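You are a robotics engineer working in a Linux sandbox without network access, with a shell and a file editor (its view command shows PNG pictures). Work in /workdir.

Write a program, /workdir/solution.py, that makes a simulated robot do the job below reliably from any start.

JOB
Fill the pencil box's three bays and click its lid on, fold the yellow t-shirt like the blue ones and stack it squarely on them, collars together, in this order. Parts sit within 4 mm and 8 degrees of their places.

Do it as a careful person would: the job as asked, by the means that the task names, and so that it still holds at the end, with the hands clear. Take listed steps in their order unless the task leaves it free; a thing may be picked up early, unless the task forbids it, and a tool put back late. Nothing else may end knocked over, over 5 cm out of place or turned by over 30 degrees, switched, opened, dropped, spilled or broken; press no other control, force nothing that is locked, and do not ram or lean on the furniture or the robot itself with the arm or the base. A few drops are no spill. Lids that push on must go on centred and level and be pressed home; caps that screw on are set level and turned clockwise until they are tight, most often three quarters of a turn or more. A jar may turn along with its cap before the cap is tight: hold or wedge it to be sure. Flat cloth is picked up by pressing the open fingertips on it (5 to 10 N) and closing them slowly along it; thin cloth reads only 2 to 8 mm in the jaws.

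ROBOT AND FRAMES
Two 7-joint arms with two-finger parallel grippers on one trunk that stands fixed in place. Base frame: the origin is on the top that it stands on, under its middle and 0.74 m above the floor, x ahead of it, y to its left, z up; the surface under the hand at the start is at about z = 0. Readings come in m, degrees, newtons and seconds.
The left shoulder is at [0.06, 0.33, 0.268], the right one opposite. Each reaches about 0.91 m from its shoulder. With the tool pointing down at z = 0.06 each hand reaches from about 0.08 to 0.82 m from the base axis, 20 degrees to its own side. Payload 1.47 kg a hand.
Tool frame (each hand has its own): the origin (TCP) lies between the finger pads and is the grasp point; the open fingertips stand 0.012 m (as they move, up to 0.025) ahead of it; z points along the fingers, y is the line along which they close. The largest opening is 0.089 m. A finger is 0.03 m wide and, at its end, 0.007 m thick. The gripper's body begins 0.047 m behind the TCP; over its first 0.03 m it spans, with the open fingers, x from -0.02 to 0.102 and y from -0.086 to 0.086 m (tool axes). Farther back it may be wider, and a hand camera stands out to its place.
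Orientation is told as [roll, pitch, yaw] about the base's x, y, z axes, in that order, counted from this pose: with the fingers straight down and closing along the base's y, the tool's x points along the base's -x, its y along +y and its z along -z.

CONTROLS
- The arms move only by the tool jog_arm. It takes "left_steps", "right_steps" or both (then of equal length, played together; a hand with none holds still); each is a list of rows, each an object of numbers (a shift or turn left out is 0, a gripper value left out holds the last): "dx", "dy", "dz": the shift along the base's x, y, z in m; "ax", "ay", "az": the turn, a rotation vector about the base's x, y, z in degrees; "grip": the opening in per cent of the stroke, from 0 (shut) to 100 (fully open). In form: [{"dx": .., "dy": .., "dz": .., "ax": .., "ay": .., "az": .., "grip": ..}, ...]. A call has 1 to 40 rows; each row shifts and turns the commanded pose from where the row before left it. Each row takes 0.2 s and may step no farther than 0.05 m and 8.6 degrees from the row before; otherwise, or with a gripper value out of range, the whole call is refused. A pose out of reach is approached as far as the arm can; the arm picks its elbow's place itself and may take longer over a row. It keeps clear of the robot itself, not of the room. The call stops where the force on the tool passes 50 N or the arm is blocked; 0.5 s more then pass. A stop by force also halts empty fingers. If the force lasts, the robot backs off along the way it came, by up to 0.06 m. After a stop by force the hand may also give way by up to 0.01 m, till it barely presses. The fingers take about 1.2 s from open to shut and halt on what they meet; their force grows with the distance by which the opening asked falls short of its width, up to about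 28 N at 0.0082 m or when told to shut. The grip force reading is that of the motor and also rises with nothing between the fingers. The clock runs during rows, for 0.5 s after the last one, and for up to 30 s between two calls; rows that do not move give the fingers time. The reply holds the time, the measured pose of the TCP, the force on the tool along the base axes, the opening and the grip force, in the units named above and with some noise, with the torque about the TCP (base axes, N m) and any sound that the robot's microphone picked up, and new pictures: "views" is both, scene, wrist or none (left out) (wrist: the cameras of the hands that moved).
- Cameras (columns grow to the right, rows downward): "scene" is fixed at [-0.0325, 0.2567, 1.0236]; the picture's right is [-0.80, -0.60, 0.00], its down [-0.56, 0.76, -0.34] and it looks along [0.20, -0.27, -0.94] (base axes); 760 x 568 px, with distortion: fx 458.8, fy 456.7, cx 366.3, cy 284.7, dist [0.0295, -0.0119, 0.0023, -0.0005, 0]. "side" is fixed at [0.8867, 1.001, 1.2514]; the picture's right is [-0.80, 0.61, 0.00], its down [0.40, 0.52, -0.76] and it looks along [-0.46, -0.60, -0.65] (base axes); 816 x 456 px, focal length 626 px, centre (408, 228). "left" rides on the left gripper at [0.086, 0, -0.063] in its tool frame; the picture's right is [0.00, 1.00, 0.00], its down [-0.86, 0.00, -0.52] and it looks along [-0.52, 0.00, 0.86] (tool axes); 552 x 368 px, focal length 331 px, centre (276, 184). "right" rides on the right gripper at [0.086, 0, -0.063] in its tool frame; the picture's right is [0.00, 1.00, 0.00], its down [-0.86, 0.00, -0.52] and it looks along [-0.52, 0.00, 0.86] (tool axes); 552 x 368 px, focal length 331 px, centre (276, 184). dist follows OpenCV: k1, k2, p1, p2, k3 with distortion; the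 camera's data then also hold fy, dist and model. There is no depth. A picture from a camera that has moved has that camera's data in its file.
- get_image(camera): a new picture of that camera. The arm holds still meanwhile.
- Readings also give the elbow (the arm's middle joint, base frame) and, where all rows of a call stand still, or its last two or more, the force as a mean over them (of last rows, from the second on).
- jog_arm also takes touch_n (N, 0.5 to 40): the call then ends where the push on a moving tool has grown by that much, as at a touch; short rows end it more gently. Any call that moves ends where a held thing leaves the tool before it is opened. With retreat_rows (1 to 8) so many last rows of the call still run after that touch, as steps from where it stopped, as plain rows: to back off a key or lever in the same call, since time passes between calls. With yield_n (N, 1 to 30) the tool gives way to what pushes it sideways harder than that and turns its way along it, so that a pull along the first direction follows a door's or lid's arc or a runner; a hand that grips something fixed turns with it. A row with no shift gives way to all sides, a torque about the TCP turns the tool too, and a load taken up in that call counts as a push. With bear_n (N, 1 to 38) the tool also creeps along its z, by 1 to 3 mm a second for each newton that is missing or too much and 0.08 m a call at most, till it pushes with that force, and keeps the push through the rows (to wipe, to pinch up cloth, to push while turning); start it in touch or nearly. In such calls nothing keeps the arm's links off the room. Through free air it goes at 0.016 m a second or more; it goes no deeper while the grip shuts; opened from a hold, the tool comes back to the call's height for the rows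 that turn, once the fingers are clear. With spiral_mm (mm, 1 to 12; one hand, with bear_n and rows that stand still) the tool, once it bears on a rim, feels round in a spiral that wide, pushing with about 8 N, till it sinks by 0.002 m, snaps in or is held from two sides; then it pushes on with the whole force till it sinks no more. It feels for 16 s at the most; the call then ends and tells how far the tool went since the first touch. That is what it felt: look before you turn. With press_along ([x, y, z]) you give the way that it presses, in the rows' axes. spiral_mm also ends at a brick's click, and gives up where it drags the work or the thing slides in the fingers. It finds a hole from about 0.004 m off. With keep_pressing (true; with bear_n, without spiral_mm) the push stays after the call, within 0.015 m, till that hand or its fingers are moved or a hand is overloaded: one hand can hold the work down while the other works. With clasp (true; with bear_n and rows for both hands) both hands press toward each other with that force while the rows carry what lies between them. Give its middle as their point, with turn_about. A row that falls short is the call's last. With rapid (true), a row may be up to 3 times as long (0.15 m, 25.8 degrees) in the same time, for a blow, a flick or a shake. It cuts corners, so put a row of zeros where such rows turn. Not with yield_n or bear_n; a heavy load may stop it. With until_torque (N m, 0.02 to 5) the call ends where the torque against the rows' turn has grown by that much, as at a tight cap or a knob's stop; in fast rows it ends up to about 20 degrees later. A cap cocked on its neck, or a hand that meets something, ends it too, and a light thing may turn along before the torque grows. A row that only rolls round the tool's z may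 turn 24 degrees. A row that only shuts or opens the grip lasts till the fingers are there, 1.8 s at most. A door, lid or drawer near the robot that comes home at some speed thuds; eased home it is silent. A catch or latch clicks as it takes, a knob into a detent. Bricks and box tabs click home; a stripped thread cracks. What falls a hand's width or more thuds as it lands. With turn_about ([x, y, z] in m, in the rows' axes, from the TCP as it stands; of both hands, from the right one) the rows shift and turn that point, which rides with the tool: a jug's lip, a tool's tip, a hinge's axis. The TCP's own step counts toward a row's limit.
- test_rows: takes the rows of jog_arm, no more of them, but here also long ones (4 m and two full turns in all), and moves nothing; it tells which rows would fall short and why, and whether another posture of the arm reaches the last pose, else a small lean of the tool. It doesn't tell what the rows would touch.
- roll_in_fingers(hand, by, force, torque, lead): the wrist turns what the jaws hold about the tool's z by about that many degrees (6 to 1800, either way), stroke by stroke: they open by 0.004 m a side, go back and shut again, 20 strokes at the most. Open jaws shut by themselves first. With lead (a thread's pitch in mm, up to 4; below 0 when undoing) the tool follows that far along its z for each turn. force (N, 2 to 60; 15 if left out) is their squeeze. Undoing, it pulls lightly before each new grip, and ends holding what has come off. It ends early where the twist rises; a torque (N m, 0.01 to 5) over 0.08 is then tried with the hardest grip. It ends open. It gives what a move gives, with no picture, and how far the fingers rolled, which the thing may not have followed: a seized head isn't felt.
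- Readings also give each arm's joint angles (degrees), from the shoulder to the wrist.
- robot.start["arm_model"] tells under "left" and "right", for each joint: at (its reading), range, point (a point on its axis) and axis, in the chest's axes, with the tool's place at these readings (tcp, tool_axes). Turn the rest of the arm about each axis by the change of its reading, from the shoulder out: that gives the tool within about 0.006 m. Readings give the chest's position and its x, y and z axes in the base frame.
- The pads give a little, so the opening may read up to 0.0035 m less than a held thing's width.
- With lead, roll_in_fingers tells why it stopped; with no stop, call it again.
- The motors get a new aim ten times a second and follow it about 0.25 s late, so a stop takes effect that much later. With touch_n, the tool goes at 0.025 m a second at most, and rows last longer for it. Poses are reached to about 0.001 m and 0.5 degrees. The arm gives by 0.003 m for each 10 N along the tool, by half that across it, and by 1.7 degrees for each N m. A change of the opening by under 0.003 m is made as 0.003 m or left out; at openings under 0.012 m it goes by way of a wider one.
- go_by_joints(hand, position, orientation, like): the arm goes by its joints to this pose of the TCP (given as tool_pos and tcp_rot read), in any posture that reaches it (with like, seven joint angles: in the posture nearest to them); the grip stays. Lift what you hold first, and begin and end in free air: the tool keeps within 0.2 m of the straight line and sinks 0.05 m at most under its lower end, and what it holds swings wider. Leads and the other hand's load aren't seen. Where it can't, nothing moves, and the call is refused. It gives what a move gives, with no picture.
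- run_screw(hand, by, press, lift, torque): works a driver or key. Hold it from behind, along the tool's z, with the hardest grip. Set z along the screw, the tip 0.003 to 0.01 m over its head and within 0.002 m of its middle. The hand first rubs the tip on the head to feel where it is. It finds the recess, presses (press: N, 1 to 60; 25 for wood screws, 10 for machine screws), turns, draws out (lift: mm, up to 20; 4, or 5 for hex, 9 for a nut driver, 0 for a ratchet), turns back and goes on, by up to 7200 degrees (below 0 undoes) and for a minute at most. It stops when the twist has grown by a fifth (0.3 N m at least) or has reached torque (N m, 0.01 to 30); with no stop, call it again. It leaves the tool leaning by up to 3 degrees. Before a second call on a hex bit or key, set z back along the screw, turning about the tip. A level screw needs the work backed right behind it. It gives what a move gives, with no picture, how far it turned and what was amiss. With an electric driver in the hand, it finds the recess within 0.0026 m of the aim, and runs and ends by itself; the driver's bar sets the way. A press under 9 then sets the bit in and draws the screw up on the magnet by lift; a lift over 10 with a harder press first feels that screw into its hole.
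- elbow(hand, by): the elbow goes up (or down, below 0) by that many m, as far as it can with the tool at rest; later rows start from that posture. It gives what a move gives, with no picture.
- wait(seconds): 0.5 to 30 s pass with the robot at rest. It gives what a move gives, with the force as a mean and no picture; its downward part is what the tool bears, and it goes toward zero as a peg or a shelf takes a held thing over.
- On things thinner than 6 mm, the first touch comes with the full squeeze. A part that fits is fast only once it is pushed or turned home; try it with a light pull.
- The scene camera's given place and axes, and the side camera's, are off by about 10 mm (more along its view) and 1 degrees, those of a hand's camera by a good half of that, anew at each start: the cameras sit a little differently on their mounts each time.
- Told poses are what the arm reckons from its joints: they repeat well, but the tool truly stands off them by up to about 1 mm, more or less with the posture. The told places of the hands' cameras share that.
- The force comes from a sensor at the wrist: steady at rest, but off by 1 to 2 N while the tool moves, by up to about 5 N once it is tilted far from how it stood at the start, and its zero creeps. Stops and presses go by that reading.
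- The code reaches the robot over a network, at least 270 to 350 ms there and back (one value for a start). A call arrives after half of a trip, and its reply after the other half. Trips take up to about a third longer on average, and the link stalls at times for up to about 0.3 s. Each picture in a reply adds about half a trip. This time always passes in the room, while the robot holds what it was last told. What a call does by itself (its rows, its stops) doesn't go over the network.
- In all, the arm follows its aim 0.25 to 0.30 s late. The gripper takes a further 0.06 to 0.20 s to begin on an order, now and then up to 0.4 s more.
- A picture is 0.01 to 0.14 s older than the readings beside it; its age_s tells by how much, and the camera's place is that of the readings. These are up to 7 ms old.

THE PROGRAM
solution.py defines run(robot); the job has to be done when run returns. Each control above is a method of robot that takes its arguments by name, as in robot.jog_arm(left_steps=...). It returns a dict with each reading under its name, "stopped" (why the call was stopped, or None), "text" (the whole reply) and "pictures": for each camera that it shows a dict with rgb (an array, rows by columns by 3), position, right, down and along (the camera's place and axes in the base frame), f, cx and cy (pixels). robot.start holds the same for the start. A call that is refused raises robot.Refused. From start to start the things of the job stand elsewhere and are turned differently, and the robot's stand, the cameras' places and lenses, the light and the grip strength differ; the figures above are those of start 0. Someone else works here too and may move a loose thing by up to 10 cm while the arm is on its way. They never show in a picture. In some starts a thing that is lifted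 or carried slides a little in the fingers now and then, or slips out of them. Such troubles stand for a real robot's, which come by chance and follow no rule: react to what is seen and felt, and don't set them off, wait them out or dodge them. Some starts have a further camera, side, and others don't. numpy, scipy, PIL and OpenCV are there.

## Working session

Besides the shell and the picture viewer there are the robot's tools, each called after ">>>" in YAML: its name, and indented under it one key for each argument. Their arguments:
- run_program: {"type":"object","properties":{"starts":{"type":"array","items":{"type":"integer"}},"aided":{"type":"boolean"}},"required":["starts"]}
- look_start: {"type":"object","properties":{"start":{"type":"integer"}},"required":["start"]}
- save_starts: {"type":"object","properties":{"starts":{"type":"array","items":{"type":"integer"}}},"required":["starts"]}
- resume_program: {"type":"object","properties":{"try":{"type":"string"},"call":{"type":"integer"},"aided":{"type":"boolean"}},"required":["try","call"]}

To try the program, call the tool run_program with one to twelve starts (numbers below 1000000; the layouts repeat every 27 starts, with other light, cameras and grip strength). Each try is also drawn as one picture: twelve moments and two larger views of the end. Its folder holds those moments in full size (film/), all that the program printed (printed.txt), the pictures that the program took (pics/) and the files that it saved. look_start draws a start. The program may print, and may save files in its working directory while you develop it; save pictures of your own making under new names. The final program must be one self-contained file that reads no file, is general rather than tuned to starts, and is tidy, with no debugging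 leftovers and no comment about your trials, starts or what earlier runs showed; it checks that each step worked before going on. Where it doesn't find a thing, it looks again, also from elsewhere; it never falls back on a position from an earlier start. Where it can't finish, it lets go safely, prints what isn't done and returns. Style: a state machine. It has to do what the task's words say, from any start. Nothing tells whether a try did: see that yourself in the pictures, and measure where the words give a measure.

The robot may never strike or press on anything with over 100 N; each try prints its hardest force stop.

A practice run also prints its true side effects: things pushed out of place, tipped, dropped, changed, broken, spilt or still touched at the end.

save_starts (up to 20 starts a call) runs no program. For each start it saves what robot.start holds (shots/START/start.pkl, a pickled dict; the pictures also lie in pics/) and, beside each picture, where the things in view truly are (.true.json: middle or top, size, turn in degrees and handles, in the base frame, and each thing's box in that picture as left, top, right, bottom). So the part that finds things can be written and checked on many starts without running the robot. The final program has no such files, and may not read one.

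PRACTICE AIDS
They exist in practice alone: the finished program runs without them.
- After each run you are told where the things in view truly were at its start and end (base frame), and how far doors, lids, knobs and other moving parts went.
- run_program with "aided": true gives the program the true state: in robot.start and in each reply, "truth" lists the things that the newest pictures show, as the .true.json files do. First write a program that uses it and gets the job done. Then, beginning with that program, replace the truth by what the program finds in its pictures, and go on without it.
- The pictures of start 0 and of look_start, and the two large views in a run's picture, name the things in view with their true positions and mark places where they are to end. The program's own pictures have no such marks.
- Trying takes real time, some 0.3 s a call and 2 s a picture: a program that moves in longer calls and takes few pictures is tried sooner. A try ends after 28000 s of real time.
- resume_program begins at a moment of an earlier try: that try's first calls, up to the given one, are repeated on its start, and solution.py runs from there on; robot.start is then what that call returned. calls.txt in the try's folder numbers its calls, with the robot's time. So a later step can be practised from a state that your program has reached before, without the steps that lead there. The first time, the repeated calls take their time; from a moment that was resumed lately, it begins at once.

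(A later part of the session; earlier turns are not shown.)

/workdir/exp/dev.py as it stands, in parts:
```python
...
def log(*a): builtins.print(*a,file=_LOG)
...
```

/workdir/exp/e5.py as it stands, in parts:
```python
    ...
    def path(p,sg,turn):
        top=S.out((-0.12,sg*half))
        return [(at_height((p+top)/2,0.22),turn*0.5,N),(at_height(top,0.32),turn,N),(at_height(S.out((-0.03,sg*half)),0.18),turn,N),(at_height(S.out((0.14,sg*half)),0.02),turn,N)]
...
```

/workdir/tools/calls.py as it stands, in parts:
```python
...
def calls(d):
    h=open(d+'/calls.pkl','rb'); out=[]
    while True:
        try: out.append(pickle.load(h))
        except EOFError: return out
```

```bash
cd /workdir && cat src/30_room.py src/32_box.py src/34_items.py; for s in 31 50 33 51 26; do echo == $s; grep -E "AUDIT|SETBACK|TOP|MISPLACED|ASIDE|CLICK|Traceback|Error" runs/012_start$s/log.txt | cut -c1-190; done
```

```text
# ---------------------------------------------------------------- the room

# The top of the bench, anticlockwise, in a frame at its front left corner. Walls run along its back and left side.
BENCH = np.array([(0, 0), (1.2, 0), (1.2, 0.8), (-0.165, 0.8), (-0.165, 0.15), (0, 0.15)])


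def outline_points(corners, spacing):
    """Points along a closed anticlockwise outline, and the outward normal at each."""
    points, normals = [], []
    for a, b in zip(corners, np.roll(corners, -1, 0)):
        count = max(int(np.linalg.norm(b - a) / spacing), 1)
        points.append(a + np.outer((np.arange(count) + 0.5) / count, b - a))
        normals.append(np.tile(turn2(-np.pi / 2) @ unit(b - a), (count, 1)))
    return np.concatenate(points), np.concatenate(normals)


def find_board(view, near=None):
    """The board of the school things, headed toward the robot: the wooden square that the lid lies by."""
    if near is None:
        lids = [points for points in view.blobs("teal", 0.02, step=0.004) if 150 < len(points) < 1200]
        if not lids:
            return None
        near = lids[0].mean(0)
    points = grid_points(Place(near, 0), 0.3, 0.002)
    wood = view.sample(view.mask("wood"), at_height(points, BOARD_HEIGHT)) > 0.5
    wood = cv2.morphologyEx(wood.astype(np.uint8), cv2.MORPH_OPEN, disc(1))
    count, labels = cv2.connectedComponents(cv2.dilate(wood, disc(8)))
    if count < 2:
        return None
    points = points[labels * wood == 1 + np.argmax(np.bincount((labels * wood).ravel())[1:])]
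    place, size = rectangle(points, 0.2)
    if not (0.15 < size[0] < 0.2 and size[1] > 0.08):
        return None
    short = max(BOARD_SIZE - size[1], 0) / 2 * np.sign(place.into(near)[1])
    middle = place.out((0, short))
    return Place(middle, angle_of(-middle) + wrap(place.angle - angle_of(-middle), np.pi / 2))


def find_bench(views, guess):
    """The place near the guess at which the bench's outline lies on steps from bright to dark."""
    step, search = 0.004, 30
    points, normals = outline_points(BENCH, 0.012)
    middle = (BENCH.min(0) + BENCH.max(0)) / 2
    half = np.round(np.ptp(BENCH, axis=0) / 2 / step + search + 4) * step
    inside, outside = (np.round((points + normals * s - middle + half) / step).astype(int) for s in (-0.005, 0.005))
    best = (-np.inf, guess)
    for angle in guess.angle + np.radians(np.arange(-10, 10.1, 0.5)):
        frame = Place(guess.out(middle), angle)
        grid = at_height(grid_points(frame, half, step), 0.0)
        score = np.zeros((2 * search + 1,) * 2)
        for view in views:
            gray = view.sample(view.gray, grid)
            gray = np.log(np.where(cv2.erode(gray, disc(1)) > 0, gray, np.nan))
            windows = np.lib.stride_tricks.sliding_window_view(gray, score.shape)
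            bright, dark = (windows[at[:, 1] - search, at[:, 0] - search] for at in (inside, outside))
            score += np.nansum(np.clip(bright - dark, -0.1, 0.2), 0)
        row, column = np.unravel_index(np.argmax(score), score.shape)
        if score.max() > best[0]:
            best = score.max(), Place(frame.out((np.array([column, row]) - search) * step - middle), angle)
    return best[1]


# ---------------------------------------------------------------- the pencil box, and the hand cameras' true mounting

# The outline of the right open finger as the hand camera sees it, in the tool frame.
FINGER = np.array([(0.0147, 0.051, 0.012), (0.0147, 0.045, 0.012), (-0.015, 0.045, 0.012), (-0.015, 0.045, -0.015)])
MOUNTING_SPREAD = np.array([0.007] * 3 + [0.005] * 3)


def bay_corners(bay):
    x0, y0, x1, y1 = bay
    return np.array([(x0, y0), (x1, y0), (x1, y1), (x0, y1)])


def box_edges(view, box):
    """The inner edges of the rims as pairs of pixels, each with its darker side on its left."""
    corners = view.project(at_height(box.out([bay_corners(bay) for bay in BAYS.values()]), RIM_HEIGHT))
    return np.stack([corners, np.roll(corners, -1, 1)], 2).reshape(-1, 2, 2)


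def finger_edges(mounting):
    camera = dict(zip(("right", "down", "along"), CAMERA_AXES.T), position=CAMERA_PLACE, f=330.8, cx=276, cy=184, rgb=None)
    corners = View(camera, mounting).project([FINGER, FINGER[::-1] * [1, -1, 1]])
    return np.stack([corners[:, :-1], corners[:, 1:]], 2).reshape(-1, 2, 2)


def edge_normals(edges):
    along = edges[:, 1] - edges[:, 0]
    return along @ [[0, 1], [-1, 0]] / np.linalg.norm(along, axis=1, keepdims=True)


def trace(view, edges, reach):
    """Where the picture steps from dark to bright within reach of the edges: edge numbers and pixels."""
    counts = (np.linalg.norm(edges[:, 1] - edges[:, 0], axis=1) / 3).astype(int) + 1
    which = np.repeat(np.arange(len(edges)), counts)
    share = np.concatenate([np.linspace(0.15, 0.85, count) for count in counts])[:, None]
    starts, normals = edges[which, 0] * (1 - share) + edges[which, 1] * share, edge_normals(edges)[which]
    offsets = np.arange(-reach - 2, reach + 2.01, 0.125)
    pixels = starts[:, None] + normals[:, None] * offsets[:, None]
    values = ndimage.map_coordinates(view.gray, [pixels[..., 1], pixels[..., 0]], order=1, cval=np.nan)
    slope = np.nan_to_num(ndimage.gaussian_filter1d(values, 5, axis=1, order=1))[:, 16:-16]
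    peak = slope.argmax(1)
    found = (slope.max(1) > 0.002) & (peak > 0) & (peak < slope.shape[1] - 1)
    return which[found], pixels[found, peak[found] + 16]


def off_edges(edges, which, pixels):
    return ((pixels - edges[which, 0]) * edge_normals(edges)[which]).sum(1)


def trace_box(view, box, reach):
    which, pixels = trace(view, box_edges(view, box), reach)
    seen = picture_margin(pixels) > -10
    return which[seen], pixels[seen]


def fit_box(view, box):
    """The box's place from its rims, starting at a rough one, and the share of each rim edge that fits."""
    for reach in (4, 2.5, 2):
        traced = trace_box(view, box, reach)
        if len(traced[0]) < 30:
            return box, np.zeros(12)
        fit = optimize.least_squares(lambda p: off_edges(box_edges(view, Place(p, p[2])), *traced), [*box.xy, box.angle],
                                     loss="cauchy", f_scale=0.6, x_scale=[0.001, 0.001, 0.01])
        box = Place(fit.x, fit.x[2])
    edges = box_edges(view, box)
    wanted = np.linalg.norm(edges[:, 1] - edges[:, 0], axis=1) / 3 + 0.5
    return box, np.bincount(traced[0][np.abs(fit.fun) < 1.3], minlength=12) / wanted


def find_box(view, near, within):
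    """The pencil box, found by the pattern of its bright rims; None if it doesn't show."""
    step = 0.0015
    points = grid_points(Place(near, 0), within + 0.08, step)
    gray = view.sample(view.gray, at_height(points, RIM_HEIGHT))
    gray = cv2.GaussianBlur(np.log(np.where(gray > 0, gray, 1) + 0.1), (0, 0), 0.7)
    lines = np.minimum(cv2.morphologyEx(gray, cv2.MORPH_TOPHAT, disc(3)), 0.3)
    patch = grid_points(Place((0, 0), 0), 0.08, step)
    inner = (slice(len(patch) // 2, -(len(patch) // 2)),) * 2
    spread = np.sqrt(cv2.blur(lines ** 2, patch.shape[:2]) - cv2.blur(lines, patch.shape[:2]) ** 2 + 1e-4)[inner]
    found = []
    for angle in np.radians(np.arange(0, 180, 3)):
        local = Place((0, 0), angle).into(patch)
        rims = (np.abs(local) < BOX_HALF).all(-1)
        for bay in BAYS.values():
            rims &= ~((local > bay[:2]) & (local < bay[2:])).all(-1)
        rims = cv2.GaussianBlur(rims.astype(np.float32), (0, 0), 0.9)
        match = cv2.matchTemplate(lines, (rims - rims.mean()) / rims.std() / rims.size, cv2.TM_CCORR) / spread
        found.append((match.max(), Place(points[inner].reshape(-1, 2)[match.argmax()], angle)))
    score, box = max(found, key=lambda entry: entry[0])
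    box, shares = max((fit_box(view, Place(box.xy, box.angle + turn)) for turn in (0, np.pi)), key=lambda f: f[1].sum())
    find_box.info = score, shares
    return box if score > 0.3 and np.median(shares) > 0.6 else None


def fit_fingers(views):
    """The mounting of a hand camera as far as its view of the open fingers tells it, and the fingers' traced edges."""
    mounting = np.zeros(6)
    for reach in (45, 20, 8, 3):
        traced = [np.concatenate(part) for part in zip(*(trace(view, finger_edges(mounting), reach) for view in views))]
        mounting = optimize.least_squares(lambda m: np.r_[off_edges(finger_edges(m), *traced), 8 * m / MOUNTING_SPREAD],
                                          mounting, loss="soft_l1", f_scale=reach / 6, x_scale=0.01).x
    return mounting, traced


def find_mounting(views, near):
    """How a hand camera truly sits, so that its fingers and the box near a point fit all its pictures.

    Gives the mounting and the number of pictures that agree with it."""
    mounting, fingers = fit_fingers(views)
    views = [View(view.picture, mounting) for view in views]
    seen = [(view, box) for view in views if (box := find_box(view, near, 0.05))]
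    if not seen:
        return mounting, 0
    rims = [(view.picture, trace_box(view, box, 2)) for view, box in seen]

    def rim_misses(p):
        return [off_edges(box_edges(View(picture, p[:6]), Place(p[6:], p[8])), *traced) for picture, traced in rims]

    def misses(p):
        return np.concatenate([off_edges(finger_edges(p[:6]), *fingers), *rim_misses(p), 3 * p[:6] / MOUNTING_SPREAD])

    fit = optimize.least_squares(misses, np.r_[mounting, seen[0][1].xy, seen[0][1].angle], loss="soft_l1", x_scale=0.01).x
    find_mounting.info = fingers, rims, fit
    return fit[:6], sum(np.percentile(np.abs(miss), 80) < 2.5 for miss in rim_misses(fit))


# ---------------------------------------------------------------- finding the school things

def end_contrast(view, item, band, z):
    """How well the item's plain ends stand out from the ground beside them, if its coloured band lies at this place."""
    score = 0.0
    for x in item.ends:
        patches = [grid_points(Place(band.out((x - np.mean(item.band), y)), band.angle), 0.002, 0.001)
                   for y in (0, 0.015, -0.015)]
        end, *sides = (np.log(view.sample(view.balanced, at_height(patch, z)).mean((0, 1)) + 0.05) for patch in patches)
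        score += np.linalg.norm(sides - end, axis=1).min()
    return score


def locate(view, item, near, within, ground):
    """The place of an item near a point, or None. ground gives the height of what it lies on at a point."""
    step = 0.0004 if within < 0.15 else 0.0015
    band = np.array([(x, y * item.width / 2, z) for x in item.band for y in (-1, 1) for z in (0, item.height)])
    z = ground(near) + item.height * 0.75
    for points in view.blobs(item.colour, z, near, within, step):
        if not 0.4 < len(points) * step ** 2 / np.ptp(item.band) / item.width < 3.2:
            continue
        angle = rectangle(points)[0].angle
        fits = []
        for turn in np.radians([0, 90, 180, 270]):
            seen, size = extents(points, angle + turn)
            place = Place(seen.xy, seen.angle)
            for _ in range(3):
                corners = at_height(place.out(band[:, :2]), band[:, 2] + ground(place.xy))
                expected, expected_size = extents(view.on_plane(view.project(corners), z), place.angle, 0)
                place = Place(place.xy + seen.xy - expected.xy, place.angle)
            misfit = np.abs(size - expected_size).max()
            fits.append((end_contrast(view, item, seen, z) - 25 * misfit, misfit, place))
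        _, misfit, place = max(fits, key=lambda fit: fit[0])
        locate.info = misfit
        if misfit < 0.004 + 0.012 * view.position[2] + 0.03 * item.length:
            return place
    return None


def box_outline(box):
    return at_height(LID.footprint(box), RIM_HEIGHT)


def bay_of(item, box):
    if item is LID:
        return box
    return Place(box.out(bay_corners(BAYS[item.name]).mean(0)), box.angle)


def same_place(first, second, distance, degrees):
    return (np.linalg.norm(first.xy - second.xy) < distance
            and abs(wrap(first.angle - second.angle, np.pi)) < np.radians(degrees))
== 31
AUDIT hover eraser new None old [-0.8, 0.9, 0.0] new-old None [0.0, 0.023]
SETBACK the eraser is no longer where it was
AUDIT hover eraser new None old [-0.9, 0.7, -0.2] new-old None [0.0, 0.023]
SETBACK the eraser is no longer where it was
AUDIT hover eraser new None old [-0.9, 0.8, -0.2] new-old None [0.0, 0.023]
SETBACK the eraser is no longer where it was
AUDIT hover glue stick new [0.3, 1.8, 1.7] old [0.1, 1.3, 0.2] new-old [0.2, 0.5, 1.5] [0.004, 0.027]
AUDIT aim None new [0.2, 1.4, -0.1] old [0.3, 0.7, 0.1] new-old [-0.1, 0.7, -0.1] [0.0, 0.014] [1.0, 1.0, 1.0, 1.0, 0.0, 0.1, 0.6, 1.0, 1.0, 1.0, 1.0, 1.0]
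AUDIT over glue stick [0.7, 0.4, 0.0] (12, [0.014, 0.038])
TOP glue stick right 0.02205143549636944
AUDIT hover highlighter new [0.7, 1.0, -0.2] old [0.8, 1.2, 0.0] new-old [-0.1, -0.1, -0.2] [0.006, 0.022]
AUDIT aim None new [0.5, 0.8, 0.0] old [0.5, 0.2, 0.2] new-old [0.1, 0.6, -0.2] [0.0, 0.014] [1.0, 0.0, 1.0, 1.0, 0.9, 0.0, 0.8, 0.4, 0.2, 0.0, 1.0, 0.3]
AUDIT over highlighter [0.2, 0.7, 0.0] (0, [0.017, 0.033])
TOP highlighter right 0.01907560348004523
AUDIT in eraser new None old [-107.3, -168.1, 86.3] new-old None [0.0, 0.023]
AUDIT in glue stick new [-0.6, 1.5, -0.5] old [-1.2, 1.1, 0.3] new-old [0.5, 0.4, -0.8] [0.0, 0.027]
AUDIT in highlighter new [0.4, 0.5, -0.0] old [-0.1, 0.1, 0.3] new-old [0.5, 0.3, -0.3] [0.004, 0.02]
MISPLACED ['eraser']
AUDIT hover lid new [-0.2, 0.1, 0.0] old [-0.7, 0.3, 0.2] new-old [-0.5, 0.2, -0.2] [0.006, 0.032]
AUDIT aim None new [-0.9, 1.0, -0.0] old [-1.4, 1.0, 0.3] new-old [0.5, -0.0, -0.4] [0.0, 0.014] [0.6, 0.0, 0.5, 1.0, 0.9, 0.0, 0.6, 0.3, 0.0, 0.2, 1.0, 0.9]
AUDIT over lid [-1.4, 1.4, 0.0] (1, [0.016, 0.043])
TOP lid left (np.float64(0.030302871588193656), False)
== 50
AUDIT hover eraser new [-4.5, 0.3, 0.2] old [-0.3, 0.5, -1.0] new-old [-4.2, -0.2, 1.2] [0.0, 0.016]
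SETBACK the eraser is no longer where it was
AUDIT hover eraser new [-4.1, 0.5, -1.0] old [-0.1, -0.2, -0.2] new-old [-4.0, 0.7, -0.8] [0.0, 0.016]
SETBACK the eraser is no longer where it was
AUDIT hover eraser new [-4.3, 0.3, -0.5] old [-0.2, -0.0, -0.8] new-old [4.1, -0.3, 0.2] [0.0, 0.016]
SETBACK the eraser is no longer where it was
AUDIT hover glue stick new [1.3, -0.8, 1.0] old [0.9, -0.8, 0.2] new-old [0.4, -0.0, 0.8] [0.004, 0.027]
AUDIT aim None new [0.1, -0.6, 0.2] old [0.3, -0.8, 0.2] new-old [-0.2, 0.1, -0.1] [0.0, 0.014] [1.0, 1.0, 1.0, 1.0, 0.2, 0.1, 0.6, 1.0, 1.0, 1.0, 1.0, 1.0]
AUDIT over glue stick [-0.1, -0.9, 1.0] (12, [0.016, 0.039])
TOP glue stick left 0.021675641557155043
AUDIT hover highlighter new [1.1, -1.0, -0.3] old [1.8, -0.8, -0.3] new-old [-0.7, -0.2, 0.0] [0.006, 0.022]
AUDIT aim None new [0.4, -0.7, 0.4] old [0.3, -0.4, 0.3] new-old [0.0, -0.3, 0.1] [0.0, 0.014] [1.0, 0.0, 1.0, 0.0, 1.0, 0.0, 1.0, 0.6, 0.4, 0.1, 1.0, 1.0]
AUDIT over highlighter [-1.1, -0.0, 0.0] (0, [0.017, 0.034])
TOP highlighter left 0.019200038077167806
AUDIT in eraser new None old [182.4, -115.8, 71.1] new-old None [0.0, 0.016]
AUDIT in glue stick new [0.5, -0.3, -0.8] old [0.1, -0.3, 0.1] new-old [0.4, -0.0, -0.8] [0.002, 0.025]
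AUDIT in highlighter new [1.6, -1.1, 0.3] old [1.1, -1.2, 0.1] new-old [0.5, 0.0, 0.2] [0.004, 0.02]
MISPLACED ['eraser']
AUDIT hover lid new [1.1, -0.5, 0.2] old [0.7, -0.4, 0.0] new-old [0.4, -0.0, 0.2] [0.006, 0.032]
AUDIT aim None new [0.7, -0.6, -0.0] old [0.6, -0.5, 0.1] new-old [0.0, -0.1, -0.2] [0.0, 0.014] [0.6, 0.0, 0.4, 1.0, 0.9, 0.0, 0.8, 0.6, 0.0, 0.2, 1.0, 0.7]
AUDIT over lid [0.7, -0.7, 1.0] (0, [0.015, 0.042])
TOP lid left (np.float64(0.029075641557155044), False)
== 33
AUDIT hover eraser new None old [-0.3, 0.6, -0.2] new-old None [0.006, 0.022]
SETBACK the eraser is no longer where it was
AUDIT hover eraser new None old [-0.6, 0.6, 0.0] new-old None [0.006, 0.022]
SETBACK the eraser is no longer where it was
AUDIT hover eraser new None old [-0.4, 0.7, 0.0] new-old None [0.006, 0.022]
SETBACK the eraser is no longer where it was
AUDIT hover glue stick new [-0.1, -1.4, 0.0] old [-0.1, -1.0, 0.0] new-old [0.0, -0.3, 0.0] [0.004, 0.027]
AUDIT aim None new [-0.0, -1.1, -0.1] old [-0.0, -1.1, 0.0] new-old [-0.0, -0.0, -0.2] [0.0, 0.014] [0.9, 1.0, 1.0, 1.0, 0.1, 0.0, 0.3, 1.0, 1.0, 1.0, 1.0, 1.0]
AUDIT over glue stick [-0.1, -1.5, 0.0] (10, [0.017, 0.039])
TOP glue stick left 0.022300152308555237
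AUDIT hover highlighter new [-1.8, 0.6, 0.2] old [-0.2, 0.4, 0.2] new-old [-1.5, 0.2, 0.0] [0.0, 0.016]
AUDIT aim None new [0.5, -1.1, 0.1] old [0.2, -1.2, 0.1] new-old [0.3, 0.1, -0.0] [0.0, 0.014] [1.0, 0.0, 1.0, 1.0, 1.0, 0.0, 0.9, 1.0, 0.7, 0.1, 1.0, 0.8]
AUDIT over highlighter [-2.0, 27.6, 0.0] (168, [0.0, 0.02])
SETBACK the highlighter is not properly in the fingers
AUDIT hover highlighter new [-3.3, 1.1, -0.2] old [-0.3, 0.7, -0.5] new-old [-3.0, 0.3, 0.3] [0.0, 0.02]
SETBACK something is in the way of the fingers at the highlighter
AUDIT hover highlighter new [-2.7, 1.5, 0.2] old [0.4, 1.3, 0.0] new-old [-3.1, 0.2, 0.2] [0.0, 0.02]
SETBACK something is in the way of the fingers at the highlighter
AUDIT in eraser new None old [-160.2, -106.3, 63.9] new-old None [0.006, 0.022]
AUDIT in glue stick new [0.2, -0.2, -0.3] old [0.8, -0.3, -0.1] new-old [-0.6, 0.1, -0.2] [0.002, 0.025]
AUDIT in highlighter new [0.3, 1.1, 0.2] old [-0.6, 28.9, -0.1] new-old [-0.9, 27.7, 0.3] [0.0, 0.02]
MISPLACED ['eraser', 'highlighter']
AUDIT hover lid new [0.6, -1.0, 0.0] old [0.3, -0.9, -0.2] new-old [0.3, -0.2, 0.2] [0.006, 0.032]
AUDIT aim None new [0.0, -0.7, -0.1] old [-0.1, -1.2, -0.1] new-old [0.1, 0.5, -0.0] [0.0, 0.014] [1.0, 0.0, 0.0, 1.0, 0.8, 0.0, 0.8, 0.8, 0.0, 0.3, 1.0, 0.7]
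AUDIT over lid [-0.6, -0.8, 0.0] (0, [0.017, 0.043])
TOP lid left (np.float64(0.029027077276820308), False)
== 51
AUDIT hover eraser new None old [-0.9, -2.1, 1.0] new-old None [0.006, 0.022]
SETBACK the eraser is no longer where it was
AUDIT hover eraser new None old [-0.6, -2.0, 0.2] new-old None [0.006, 0.022]
SETBACK the eraser is no longer where it was
AUDIT hover eraser new None old [-0.5, -2.0, 0.0] new-old None [0.006, 0.022]
SETBACK the eraser is no longer where it was
AUDIT hover glue stick new None old [-0.8, -1.4, 0.5] new-old None [0.004, 0.027]
SETBACK the glue stick is no longer where it was
AUDIT hover glue stick new None old [-0.8, -1.6, 1.0] new-old None [0.004, 0.027]
SETBACK the glue stick is no longer where it was
AUDIT hover glue stick new None old [-0.8, -1.6, 0.2] new-old None [0.004, 0.027]
SETBACK the glue stick is no longer where it was
AUDIT hover highlighter new [-1.6, 2.1, 0.3] old [-0.2, 1.9, 0.3] new-old [-1.4, 0.2, 0.0] [0.006, 0.022]
AUDIT aim None new [-0.3, -1.6, -0.2] old [-0.4, -2.0, -0.2] new-old [0.0, 0.4, -0.0] [0.0, 0.014] [1.0, 0.0, 1.0, 1.0, 1.0, 0.2, 1.0, 1.0, 1.0, 1.0, 1.0, 1.0]
AUDIT over highlighter [0.2, -0.6, 0.0] (0, [0.017, 0.034])
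TOP highlighter right 0.01927575578836848
AUDIT in eraser new None old [35.2, -193.2, -5.1] new-old None [0.006, 0.022]
AUDIT in glue stick new None old [57.6, -189.5, -5.1] new-old None [0.004, 0.027]
AUDIT in highlighter new [-0.7, 0.1, 0.0] old [-1.1, 0.1, -0.1] new-old [-0.3, -0.1, 0.1] [0.004, 0.02]
MISPLACED ['eraser', 'glue stick']
AUDIT hover lid new [1.3, -0.9, -0.3] old [0.4, -0.9, 0.0] new-old [0.9, 0.0, -0.3] [0.006, 0.032]
AUDIT aim None new [1.4, -0.6, -0.2] old [1.2, -0.7, -0.1] new-old [0.2, 0.1, -0.1] [0.0, 0.014] [0.1, 0.0, 1.0, 1.0, 1.0, 0.0, 0.5, 1.0, 1.0, 1.0, 0.6, 1.0]
AUDIT over lid [0.0, 0.0, 0.0] (0, [0.017, 0.043])
TOP lid left (np.float64(0.029603214273656787), False)
== 26
AUDIT hover eraser new [2.4, -0.3, -1.0] old [-1.7, -0.8, 0.5] new-old [4.1, 0.5, -1.5] [0.0, 0.016]
SETBACK the eraser is no longer where it was
AUDIT hover eraser new None old [-1.3, -0.5, -0.3] new-old None [0.0, 0.016]
SETBACK the eraser is no longer where it was
AUDIT hover eraser new [2.1, 0.0, 0.2] old [-1.2, -0.6, -0.5] new-old [-3.3, -0.6, 0.7] [0.0, 0.016]
AUDIT aim None new [-0.0, 0.6, -0.2] old [-0.0, 0.5, -0.2] new-old [0.0, 0.1, -0.0] [0.0, 0.014] [1.0, 1.0, 1.0, 1.0, 1.0, 1.0, 1.0, 1.0, 0.2, 1.0, 1.0, 0.5]
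AUDIT over eraser [-0.1, 0.2, 0.0] (1, [0.016, 0.033])
TOP eraser left 0.019375641557155043
AUDIT hover glue stick new [0.7, 2.2, 0.0] old [0.5, 2.0, -0.5] new-old [0.2, 0.2, 0.5] [0.004, 0.027]
AUDIT aim None new [0.1, 0.6, -0.3] old [0.9, 1.0, -0.3] new-old [-0.8, -0.4, -0.0] [0.0, 0.014] [0.9, 0.0, 0.9, 1.0, 1.0, 0.1, 0.1, 1.0, 1.0, 1.0, 1.0, 1.0]
AUDIT over glue stick [0.8, 1.3, 0.0] (11, [0.015, 0.037])
TOP glue stick left 0.022475755788368485
AUDIT hover highlighter new [-1.5, -0.6, 0.5] old [-0.3, -0.3, 0.5] new-old [-1.2, -0.3, 0.0] [0.0, 0.016]
AUDIT aim None new [0.4, 1.4, -0.4] old [-0.1, 0.9, -0.3] new-old [0.5, 0.5, -0.1] [0.0, 0.014] [0.6, 0.2, 1.0, 1.0, 0.8, 0.1, 0.2, 0.6, 1.0, 0.0, 0.9, 1.0]
AUDIT over highlighter [-0.2, -0.3, -1.0] (1, [0.017, 0.033])
TOP highlighter left 0.0194
AUDIT in eraser new [-1.0, -0.2, -1.0] old [0.4, -0.3, -1.5] new-old [1.4, -0.1, 0.5] [0.004, 0.02]
AUDIT in glue stick new [-0.1, 1.4, 0.3] old [-0.3, 1.5, 0.5] new-old [0.2, -0.1, -0.2] [0.002, 0.025]
AUDIT in highlighter new [0.2, -0.3, -0.5] old [-0.3, 0.2, -0.5] new-old [-0.5, 0.4, 0.0] [0.004, 0.02]
MISPLACED []
AUDIT hover lid new [2.0, 1.4, 0.2] old [1.2, 1.0, -0.2] new-old [-0.8, -0.4, 0.5] [0.006, 0.032]
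AUDIT aim None new [-0.6, 1.3, 0.6] old [-0.4, 0.8, 0.5] new-old [-0.2, 0.4, 0.0] [0.0, 0.014] [0.4, 0.0, 0.2, 0.1, 0.0, 0.0, 0.8, 0.4, 0.0, 0.2, 1.0, 1.0]
SETBACK the lid did not go into its place
SETBACK no clear view of the pencil box
SETBACK no clear view of the pencil box
```

```bash
cd /workdir && ls runs/012_start31 runs/012_start31/pics | head -80; tail -32 runs/012_start31/log.txt | cut -c1-220; cat runs/012_start31/printed.txt | tail -20; cat tools/m.py tools/calls.py
```

```text
runs/012_start31:
calls.pkl
calls.txt
film
film.png
log.txt
pics
printed.txt
solution.py

runs/012_start31/pics:
000_left.json
000_left.png
000_right.json
000_right.png
000_scene.json
000_scene.png
000_side.json
000_side.png
003_right.json
003_right.png
009_left.json
009_left.png
012_left.json
012_left.png
016_left.json
016_left.png
019_left.json
019_left.png
024_right.json
024_right.png
028_right.json
028_right.png
033_right.json
033_right.png
038_right.json
038_right.png
043_left.json
043_left.png
046_left.json
046_left.png
050_left.json
050_left.png
060_left.json
060_left.png
064_left.json
064_left.png
067_left.json
067_left.png
071_left.json
071_left.png
077_left.json
077_left.png
081_left.json
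081_left.png
084_left.json
084_left.png
088_left.json
088_left.png
094_left.json
094_left.png
104_right.json
104_right.png
107_right.json
107_right.png
114_right.json
114_right.png
128_right.json
128_right.png
134_right.json
134_right.png
147_right.json
147_right.png
150_right.json
150_right.png
157_right.json
157_right.png
170_right.json
170_right.png
176_right.json
  #186 jog_arm real 1.6 (328) t=279.2  ('l', [0.2384, 0.0354, 0.1066], [0.1, 0.5, 0.3], 0.0581)  
  #187 get_image real 1.3 (329) t=None   
AUDIT aim None new [-0.9, 1.0, -0.0] old [-1.4, 1.0, 0.3] new-old [0.5, -0.0, -0.4] [0.0, 0.014] [0.6, 0.0, 0.5, 1.0, 0.9, 0.0, 0.6, 0.3, 0.0, 0.2, 1.0, 0.9]
  #188 jog_arm real 2.8 (332) t=281.2  ('l', [0.2963, 0.0958, 0.0721], [0.2, 0.0, 0.6], 0.0581)  
  #189 jog_arm real 2.6 (335) t=282.3  ('l', [0.2958, 0.0968, 0.0616], [0.1, 0.7, -0.1], 0.0581)  
  #190 jog_arm real 1.6 (336) t=283.3  ('l', [0.2967, 0.0956, 0.0619], [0.2, 0.2, -0.2], 0.0581)  
  #191 jog_arm real 1.6 (338) t=284.4  ('l', [0.2962, 0.0967, 0.0618], [-0.2, 0.4, 0.2], 0.0581)  
  #192 jog_arm real 3.7 (342) t=287.0  ('l', [0.2965, 0.0963, 0.0498], [-0.1, 0.1, 0.2], 0.0581)  
  #193 jog_arm real 1.4 (343) t=288.1  ('l', [0.2964, 0.0964, 0.0497], [-0.2, 0.1, 0.1], 0.0581)  
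  #194 jog_arm real 1.5 (345) t=289.1  ('l', [0.2961, 0.0964, 0.0493], [0.0, 0.4, 0.2], 0.0581)  
  #195 jog_arm real 1.4 (346) t=290.1  ('l', [0.2963, 0.0965, 0.0491], [0.4, 0.5, 0.2], 0.0581)  
  #196 get_image real 1.1 (347) t=None   
AUDIT over lid [-1.4, 1.4, 0.0] (1, [0.016, 0.043])
  #197 jog_arm real 3.5 (351) t=292.6 stopped in row 6 (left hand): the force on the tool changed by as much as was asked; the c ('l', [0.2962, 0.0962, 0.0456], [0.2, 0.7, -0.3], 0.0581)  
  #198 jog_arm real 1.8 (352) t=293.7  ('l', [0.2963, 0.096, 0.0499], [-0.3, 0.5, 0.0], 0.0581)  
  #199 jog_arm real 1.6 (354) t=294.8  ('l', [0.295, 0.0977, 0.0493], [-0.4, 0.2, -0.2], 0.0581)  
  #200 jog_arm real 1.6 (355) t=295.8  ('l', [0.2952, 0.0973, 0.0495], [-0.1, 0.3, 0.2], 0.0581)  
  #201 jog_arm real 1.5 (357) t=296.9  ('l', [0.2952, 0.0976, 0.0492], [-0.1, 0.3, 0.1], 0.0581)  
  #202 jog_arm real 6.3 (363) t=300.6 stopped in row 14 (left hand): the force on the tool changed by as much as was asked; the  ('l', [0.2956, 0.097, 0.0384], [0.1, -0.3, 1.8], 0.0581)  
  #203 jog_arm real 2.2 (365) t=302.2  ('l', [0.2952, 0.0975, 0.0392], [-0.2, 0.1, 0.3], 0.0641)  
  #204 jog_arm real 1.9 (367) t=303.9  ('l', [0.2957, 0.0962, 0.1071], [-0.1, 0.3, 0.2], 0.0641)  
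  #205 jog_arm real 1.8 (369) t=305.9  ('l', [0.2961, 0.0961, 0.1069], [0.1, 0.3, 0.4], 0.0)  
  #206 jog_arm real 1.3 (371) t=307.0  ('l', [0.2961, 0.0967, 0.0684], [0.4, 0.1, 0.8], 0.0)  
  #207 jog_arm real 3.2 (374) t=309.6 stopped in row 9 (left hand): the force on the tool changed by as much as was asked; the c ('l', [0.2965, 0.0961, 0.0552], [0.1, 0.4, 1.1], 0.0) ('heard', 'snap')  
  #208 jog_arm real 5.0 (379) t=312.5  ('l', [0.299, 0.0931, 0.0545], [-3.7, 4.4, 30.0], 0.0)  
  #209 jog_arm real 2.5 (381) t=313.6  ('l', [0.2983, 0.0944, 0.055], [0.5, 1.5, 11.2], 0.0)  
  #210 jog_arm real 1.7 (383) t=314.7 stopped in row 1 (left hand): the force on the tool changed by as much as was asked; the c ('l', [0.2975, 0.0951, 0.0554], [0.3, -0.3, 1.2], 0.0)  
  #211 jog_arm real 1.7 (385) t=315.9  ('l', [0.2944, 0.0976, 0.1062], [0.5, 0.1, -0.2], 0.0)  
TOP lid left (np.float64(0.030302871588193656), False)
  #212 go_by_joints real 2.7 (387) t=318.2  ('l', [0.3081, 0.1285, 0.1196], [0.2, 0.6, 0.4], 0.0)  
  #213 jog_arm real 2.3 (390) t=320.4  ('l', [0.3078, 0.1284, 0.1193], [0.1, 0.3, 0.2], 0.0883)  
  #214 get_image real 1.2 (391) t=None   
import sys,cv2,numpy as np,glob,os
# usage: m.py out cols width files...
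out,cols,w=sys.argv[1],int(sys.argv[2]),int(sys.argv[3])
ims=[]
for f in sys.argv[4:]:
    im=cv2.imread(f); h=int(im.shape[0]*w/im.shape[1])
    im=cv2.resize(im,(w,h),interpolation=cv2.INTER_CUBIC if w>im.shape[1] else cv2.INTER_AREA)
    cv2.putText(im,os.path.basename(f)[:-4],(4,14),0,.5,(0,0,255),1); ims.append(im)
H=max(i.shape[0] for i in ims)
ims=[np.pad(i,((0,H-i.shape[0]),(0,0),(0,0))) for i in ims]
while len(ims)%cols: ims.append(ims[0]*0)
cv2.imwrite(out,np.vstack([np.hstack(ims[k:k+cols]) for k in range(0,len(ims),cols)]))
import pickle,glob,numpy as np
def calls(d):
    h=open(d+'/calls.pkl','rb'); out=[]
    while True:
        try: out.append(pickle.load(h))
        except EOFError: return out
```

```bash
cd /workdir && for d in runs/012_start*; do echo == $d; grep -E "heard" $d/log.txt | sed 's/stopped in row/sir/; s/the force on the tool changed by as much as was asked//' | cut -c1-200; grep -E "TOP lid" $d/log.txt; done; python3 -c "
import sys; sys.path.insert(0,'tools')
from calls import calls
c=calls('runs/012_start31')
for k in (201,206,207): print(c[k][2]['text'][:900]); print('---')
"
```

```text
== runs/012_start26
== runs/012_start27
  #189 jog_arm real 4.9 (362) t=297.0  ('l', [0.3537, -0.02, 0.0535], [-5.3, 6.1, 28.9], 0.0) ('heard', 'snap')  
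TOP lid left (np.float64(0.029227077276820307), False)
== runs/012_start31
  #207 jog_arm real 3.2 (374) t=309.6 sir 9 (left hand): ; the c ('l', [0.2965, 0.0961, 0.0552], [0.1, 0.4, 1.1], 0.0) ('heard', 'snap')  
TOP lid left (np.float64(0.030302871588193656), False)
== runs/012_start33
  #219 jog_arm real 4.6 (400) t=327.0  ('l', [0.3309, 0.0355, 0.0537], [-4.1, 4.6, 29.4], 0.0) ('heard', 'snap')  
TOP lid left (np.float64(0.029027077276820308), False)
== runs/012_start39
  #209 jog_arm real 4.3 (409) t=337.1  ('l', [0.2597, 0.4777, 0.0536], [-7.1, -5.2, 32.4], 0.0) ('heard', 'snap')  
TOP lid left (np.float64(0.029251625880468632), False)
== runs/012_start40
  #193 jog_arm real 4.5 (397) t=318.8  ('l', [0.1998, 0.4566, 0.0535], [-2.3, -5.1, 31.9], 0.0) ('heard', 'snap')  
TOP lid left (np.float64(0.029075603480045228), False)
== runs/012_start42
  #199 jog_arm real 5.1 (388) t=306.5  ('l', [0.2869, 0.0557, 0.0539], [-4.4, 6.2, 31.7], 0.0) ('heard', 'snap')  
TOP lid left (np.float64(0.02962707727682031), False)
== runs/012_start44
  #184 jog_arm real 4.3 (377) t=304.6  ('l', [0.1957, 0.4284, 0.0538], [-4.5, -1.6, 29.9], 0.0) ('heard', 'snap')  
TOP lid left (np.float64(0.02957575578836849), False)
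== runs/012_start45
  #207 jog_arm real 5.2 (414) t=320.4  ('l', [0.3497, 0.0456, 0.0538], [-4.4, 4.0, 29.6], 0.0) ('heard', 'snap')  
TOP lid left (np.float64(0.02925476578823475), False)
== runs/012_start48
  #184 jog_arm real 5.4 (351) t=291.5  ('l', [0.3403, 0.0458, 0.0536], [-4.0, 6.1, 30.0], 0.0) ('heard', 'snap')  
TOP lid left (np.float64(0.029151321265677925), False)
== runs/012_start50
  #173 jog_arm real 5.2 (360) t=275.9  ('l', [0.3123, 0.0852, 0.0534], [-5.3, 4.7, 29.5], 0.0) ('heard', 'snap')  
TOP lid left (np.float64(0.029075641557155044), False)
== runs/012_start51
  #176 jog_arm real 5.9 (331) t=260.4  ('l', [0.3045, 0.0984, 0.0537], [-4.8, 6.5, 30.9], 0.0) ('heard', 'snap')  
TOP lid left (np.float64(0.029603214273656787), False)
time_s: 300.6
left_tool_pos: [0.2956, 0.097, 0.0384]
left_tcp_rot: [0.0, 0.1, 136.3]
left_wrist_force: [0.1, -0.3, 1.8]
left_wrist_torque: [0.08, 0.04, 0.01]
left_gripper_width: 0.0581
left_grasp_force: 26.1
left_joint angles: [55.8, -2.4, -11.3, 157.4, -1.2, 24.8, 1.8]
left_elbow: [0.091, 0.3029, 0.563]
right_tool_pos: [-0.193, -0.1175, 0.1996]
right_tcp_rot: [0.1, 0.0, -145.6]
right_wrist_force: [-0.5, 0.0, -0.2]
right_wrist_torque: [-0.02, -0.06, 0.02]
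right_gripper_width: 0.0
right_grasp_force: 20.6
right_joint angles: [110.9, -28.7, 26.8, 145.9, 14.3, 61.1, 93.3]
right_elbow: [0.0729, -0.4309, 0.5477]
left joints allow a turn about the tool's z of: [180.0, -170.0]
chest position: [0.0, -0.0, 0.268]
chest axes: [[1.0, 0.0, 0.0], [0.0, 1.0, 0.0], [0.0, 0.0, 1.0]]
stopped in row 14 (left hand): the force on the tool changed by as much as was asked; the commanded pose now lies on the ro
---
time_s: 309.6
left_tool_pos: [0.2965, 0.0961, 0.0552]
left_tcp_rot: [0.0, 0.0, 136.3]
left_wrist_force: [0.1, 0.4, 1.1]
left_wrist_torque: [-0.02, 0.03, 0.0]
left_gripper_width: 0.0
left_grasp_force: 22.0
left_joint angles: [54.5, -5.7, -10.1, 156.8, -2.2, 28.8, 2.6]
left_elbow: [0.08, 0.317, 0.565]
right_tool_pos: [-0.193, -0.1176, 0.1996]
right_tcp_rot: [0.1, 0.0, -145.6]
right_wrist_force: [-0.3, 0.2, -0.2]
right_wrist_torque: [-0.03, -0.03, 0.01]
right_gripper_width: 0.0
right_grasp_force: 20.5
right_joint angles: [110.9, -28.7, 26.8, 145.9, 14.3, 61.1, 93.3]
right_elbow: [0.0729, -0.4309, 0.5477]
left joints allow a turn about the tool's z of: [180.0, -170.0]
chest position: [0.0, -0.0, 0.268]
chest axes: [[1.0, 0.0, 0.0], [0.0, 1.0, 0.0], [0.0, 0.0, 1.0]]
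heard: snap
stopped in row 9 (left hand): the force on the tool changed by as much as was asked; the commanded pose now lies on 
---
time_s: 312.5
left_tool_pos: [0.299, 0.0931, 0.0545]
left_tcp_rot: [0.0, 0.4, 136.3]
left_wrist_force: [-3.7, 4.4, 30.0]
left_mean force: [-3.86, 4.7, 26.86]
left_wrist_torque: [0.2, 0.24, 0.0]
left_gripper_width: 0.0
left_grasp_force: 22.2
left_joint angles: [54.4, -5.0, -10.0, 156.4, -1.9, 28.2, 2.3]
left_elbow: [0.082, 0.3139, 0.564]
right_tool_pos: [-0.1931, -0.1176, 0.1995]
right_tcp_rot: [0.2, 0.1, -145.6]
right_wrist_force: [-0.3, 0.1, -0.2]
right_mean force: [-0.31, 0.14, -0.25]
right_wrist_torque: [-0.03, -0.03, 0.02]
right_gripper_width: 0.0
right_grasp_force: 19.9
right_joint angles: [110.9, -28.7, 26.8, 145.9, 14.3, 61.1, 93.3]
right_elbow: [0.0729, -0.4309, 0.5477]
left joints allow a turn about the tool's z of: [180.0, -170.0]
chest position: [-0.0001, -0.0, 0.268]
chest axes: [[1.0, 0.0, 0.0003], [0.0, 1.0, 0.0001], [-0.0003, -0.0001, 1.0]]
---
```

```bash
cd /workdir && rm -f view/a.png; f() { n=$(grep -B1 -m1 "AUDIT hover $2" runs/012_start$1/log.txt | head -1 | sed 's/ *#\([0-9]*\).*/\1/'); ls runs/012_start$1/pics/$(printf %03d $n)_*.png; }; python3 tools/m.py view/a.png 3 552 $(f 31 eraser) $(f 50 eraser) $(f 33 eraser) $(f 51 eraser) $(f 51 glue) $(f 33 highlighter)
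```

```text
ls: cannot access 'runs/012_start31/pics/049_*.png': No such file or directory
ls: cannot access 'runs/012_start50/pics/040_*.png': No such file or directory
ls: cannot access 'runs/012_start33/pics/051_*.png': No such file or directory
ls: cannot access 'runs/012_start51/pics/042_*.png': No such file or directory
ls: cannot access 'runs/012_start51/pics/075_*.png': No such file or directory
ls: cannot access 'runs/012_start33/pics/119_*.png': No such file or directory
Traceback (most recent call last):
  File "/workdir/tools/m.py", line 9, in <module>
    H=max(i.shape[0] for i in ims)
ValueError: max() iterable argument is empty
```

View /workdir/view/a.png

```text
The path /workdir/view/a.png does not exist. Please provide a valid path.
```

```bash
cd /workdir && cat > tools/pic.sh <<'E'
#!/bin/bash
# pic.sh run start pattern [nth] -> the picture taken just before the log line
d=runs/$1_start$2
ln=$(grep -n "$3" $d/log.txt | sed -n "${4:-1}p" | cut -d: -f1)
k=$(head -$ln $d/log.txt | grep -c get_image)
ls $d/pics/*.png | grep -v /000_ | sed -n "${k}p"
E
chmod +x tools/pic.sh; f() { tools/pic.sh 012 $1 "AUDIT hover $2"; }; python3 tools/m.py view/a.png 3 552 $(f 31 eraser) $(f 50 eraser) $(f 33 eraser) $(f 51 eraser) $(f 51 glue) $(f 33 highlighter)
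```

```text
(no output)
```

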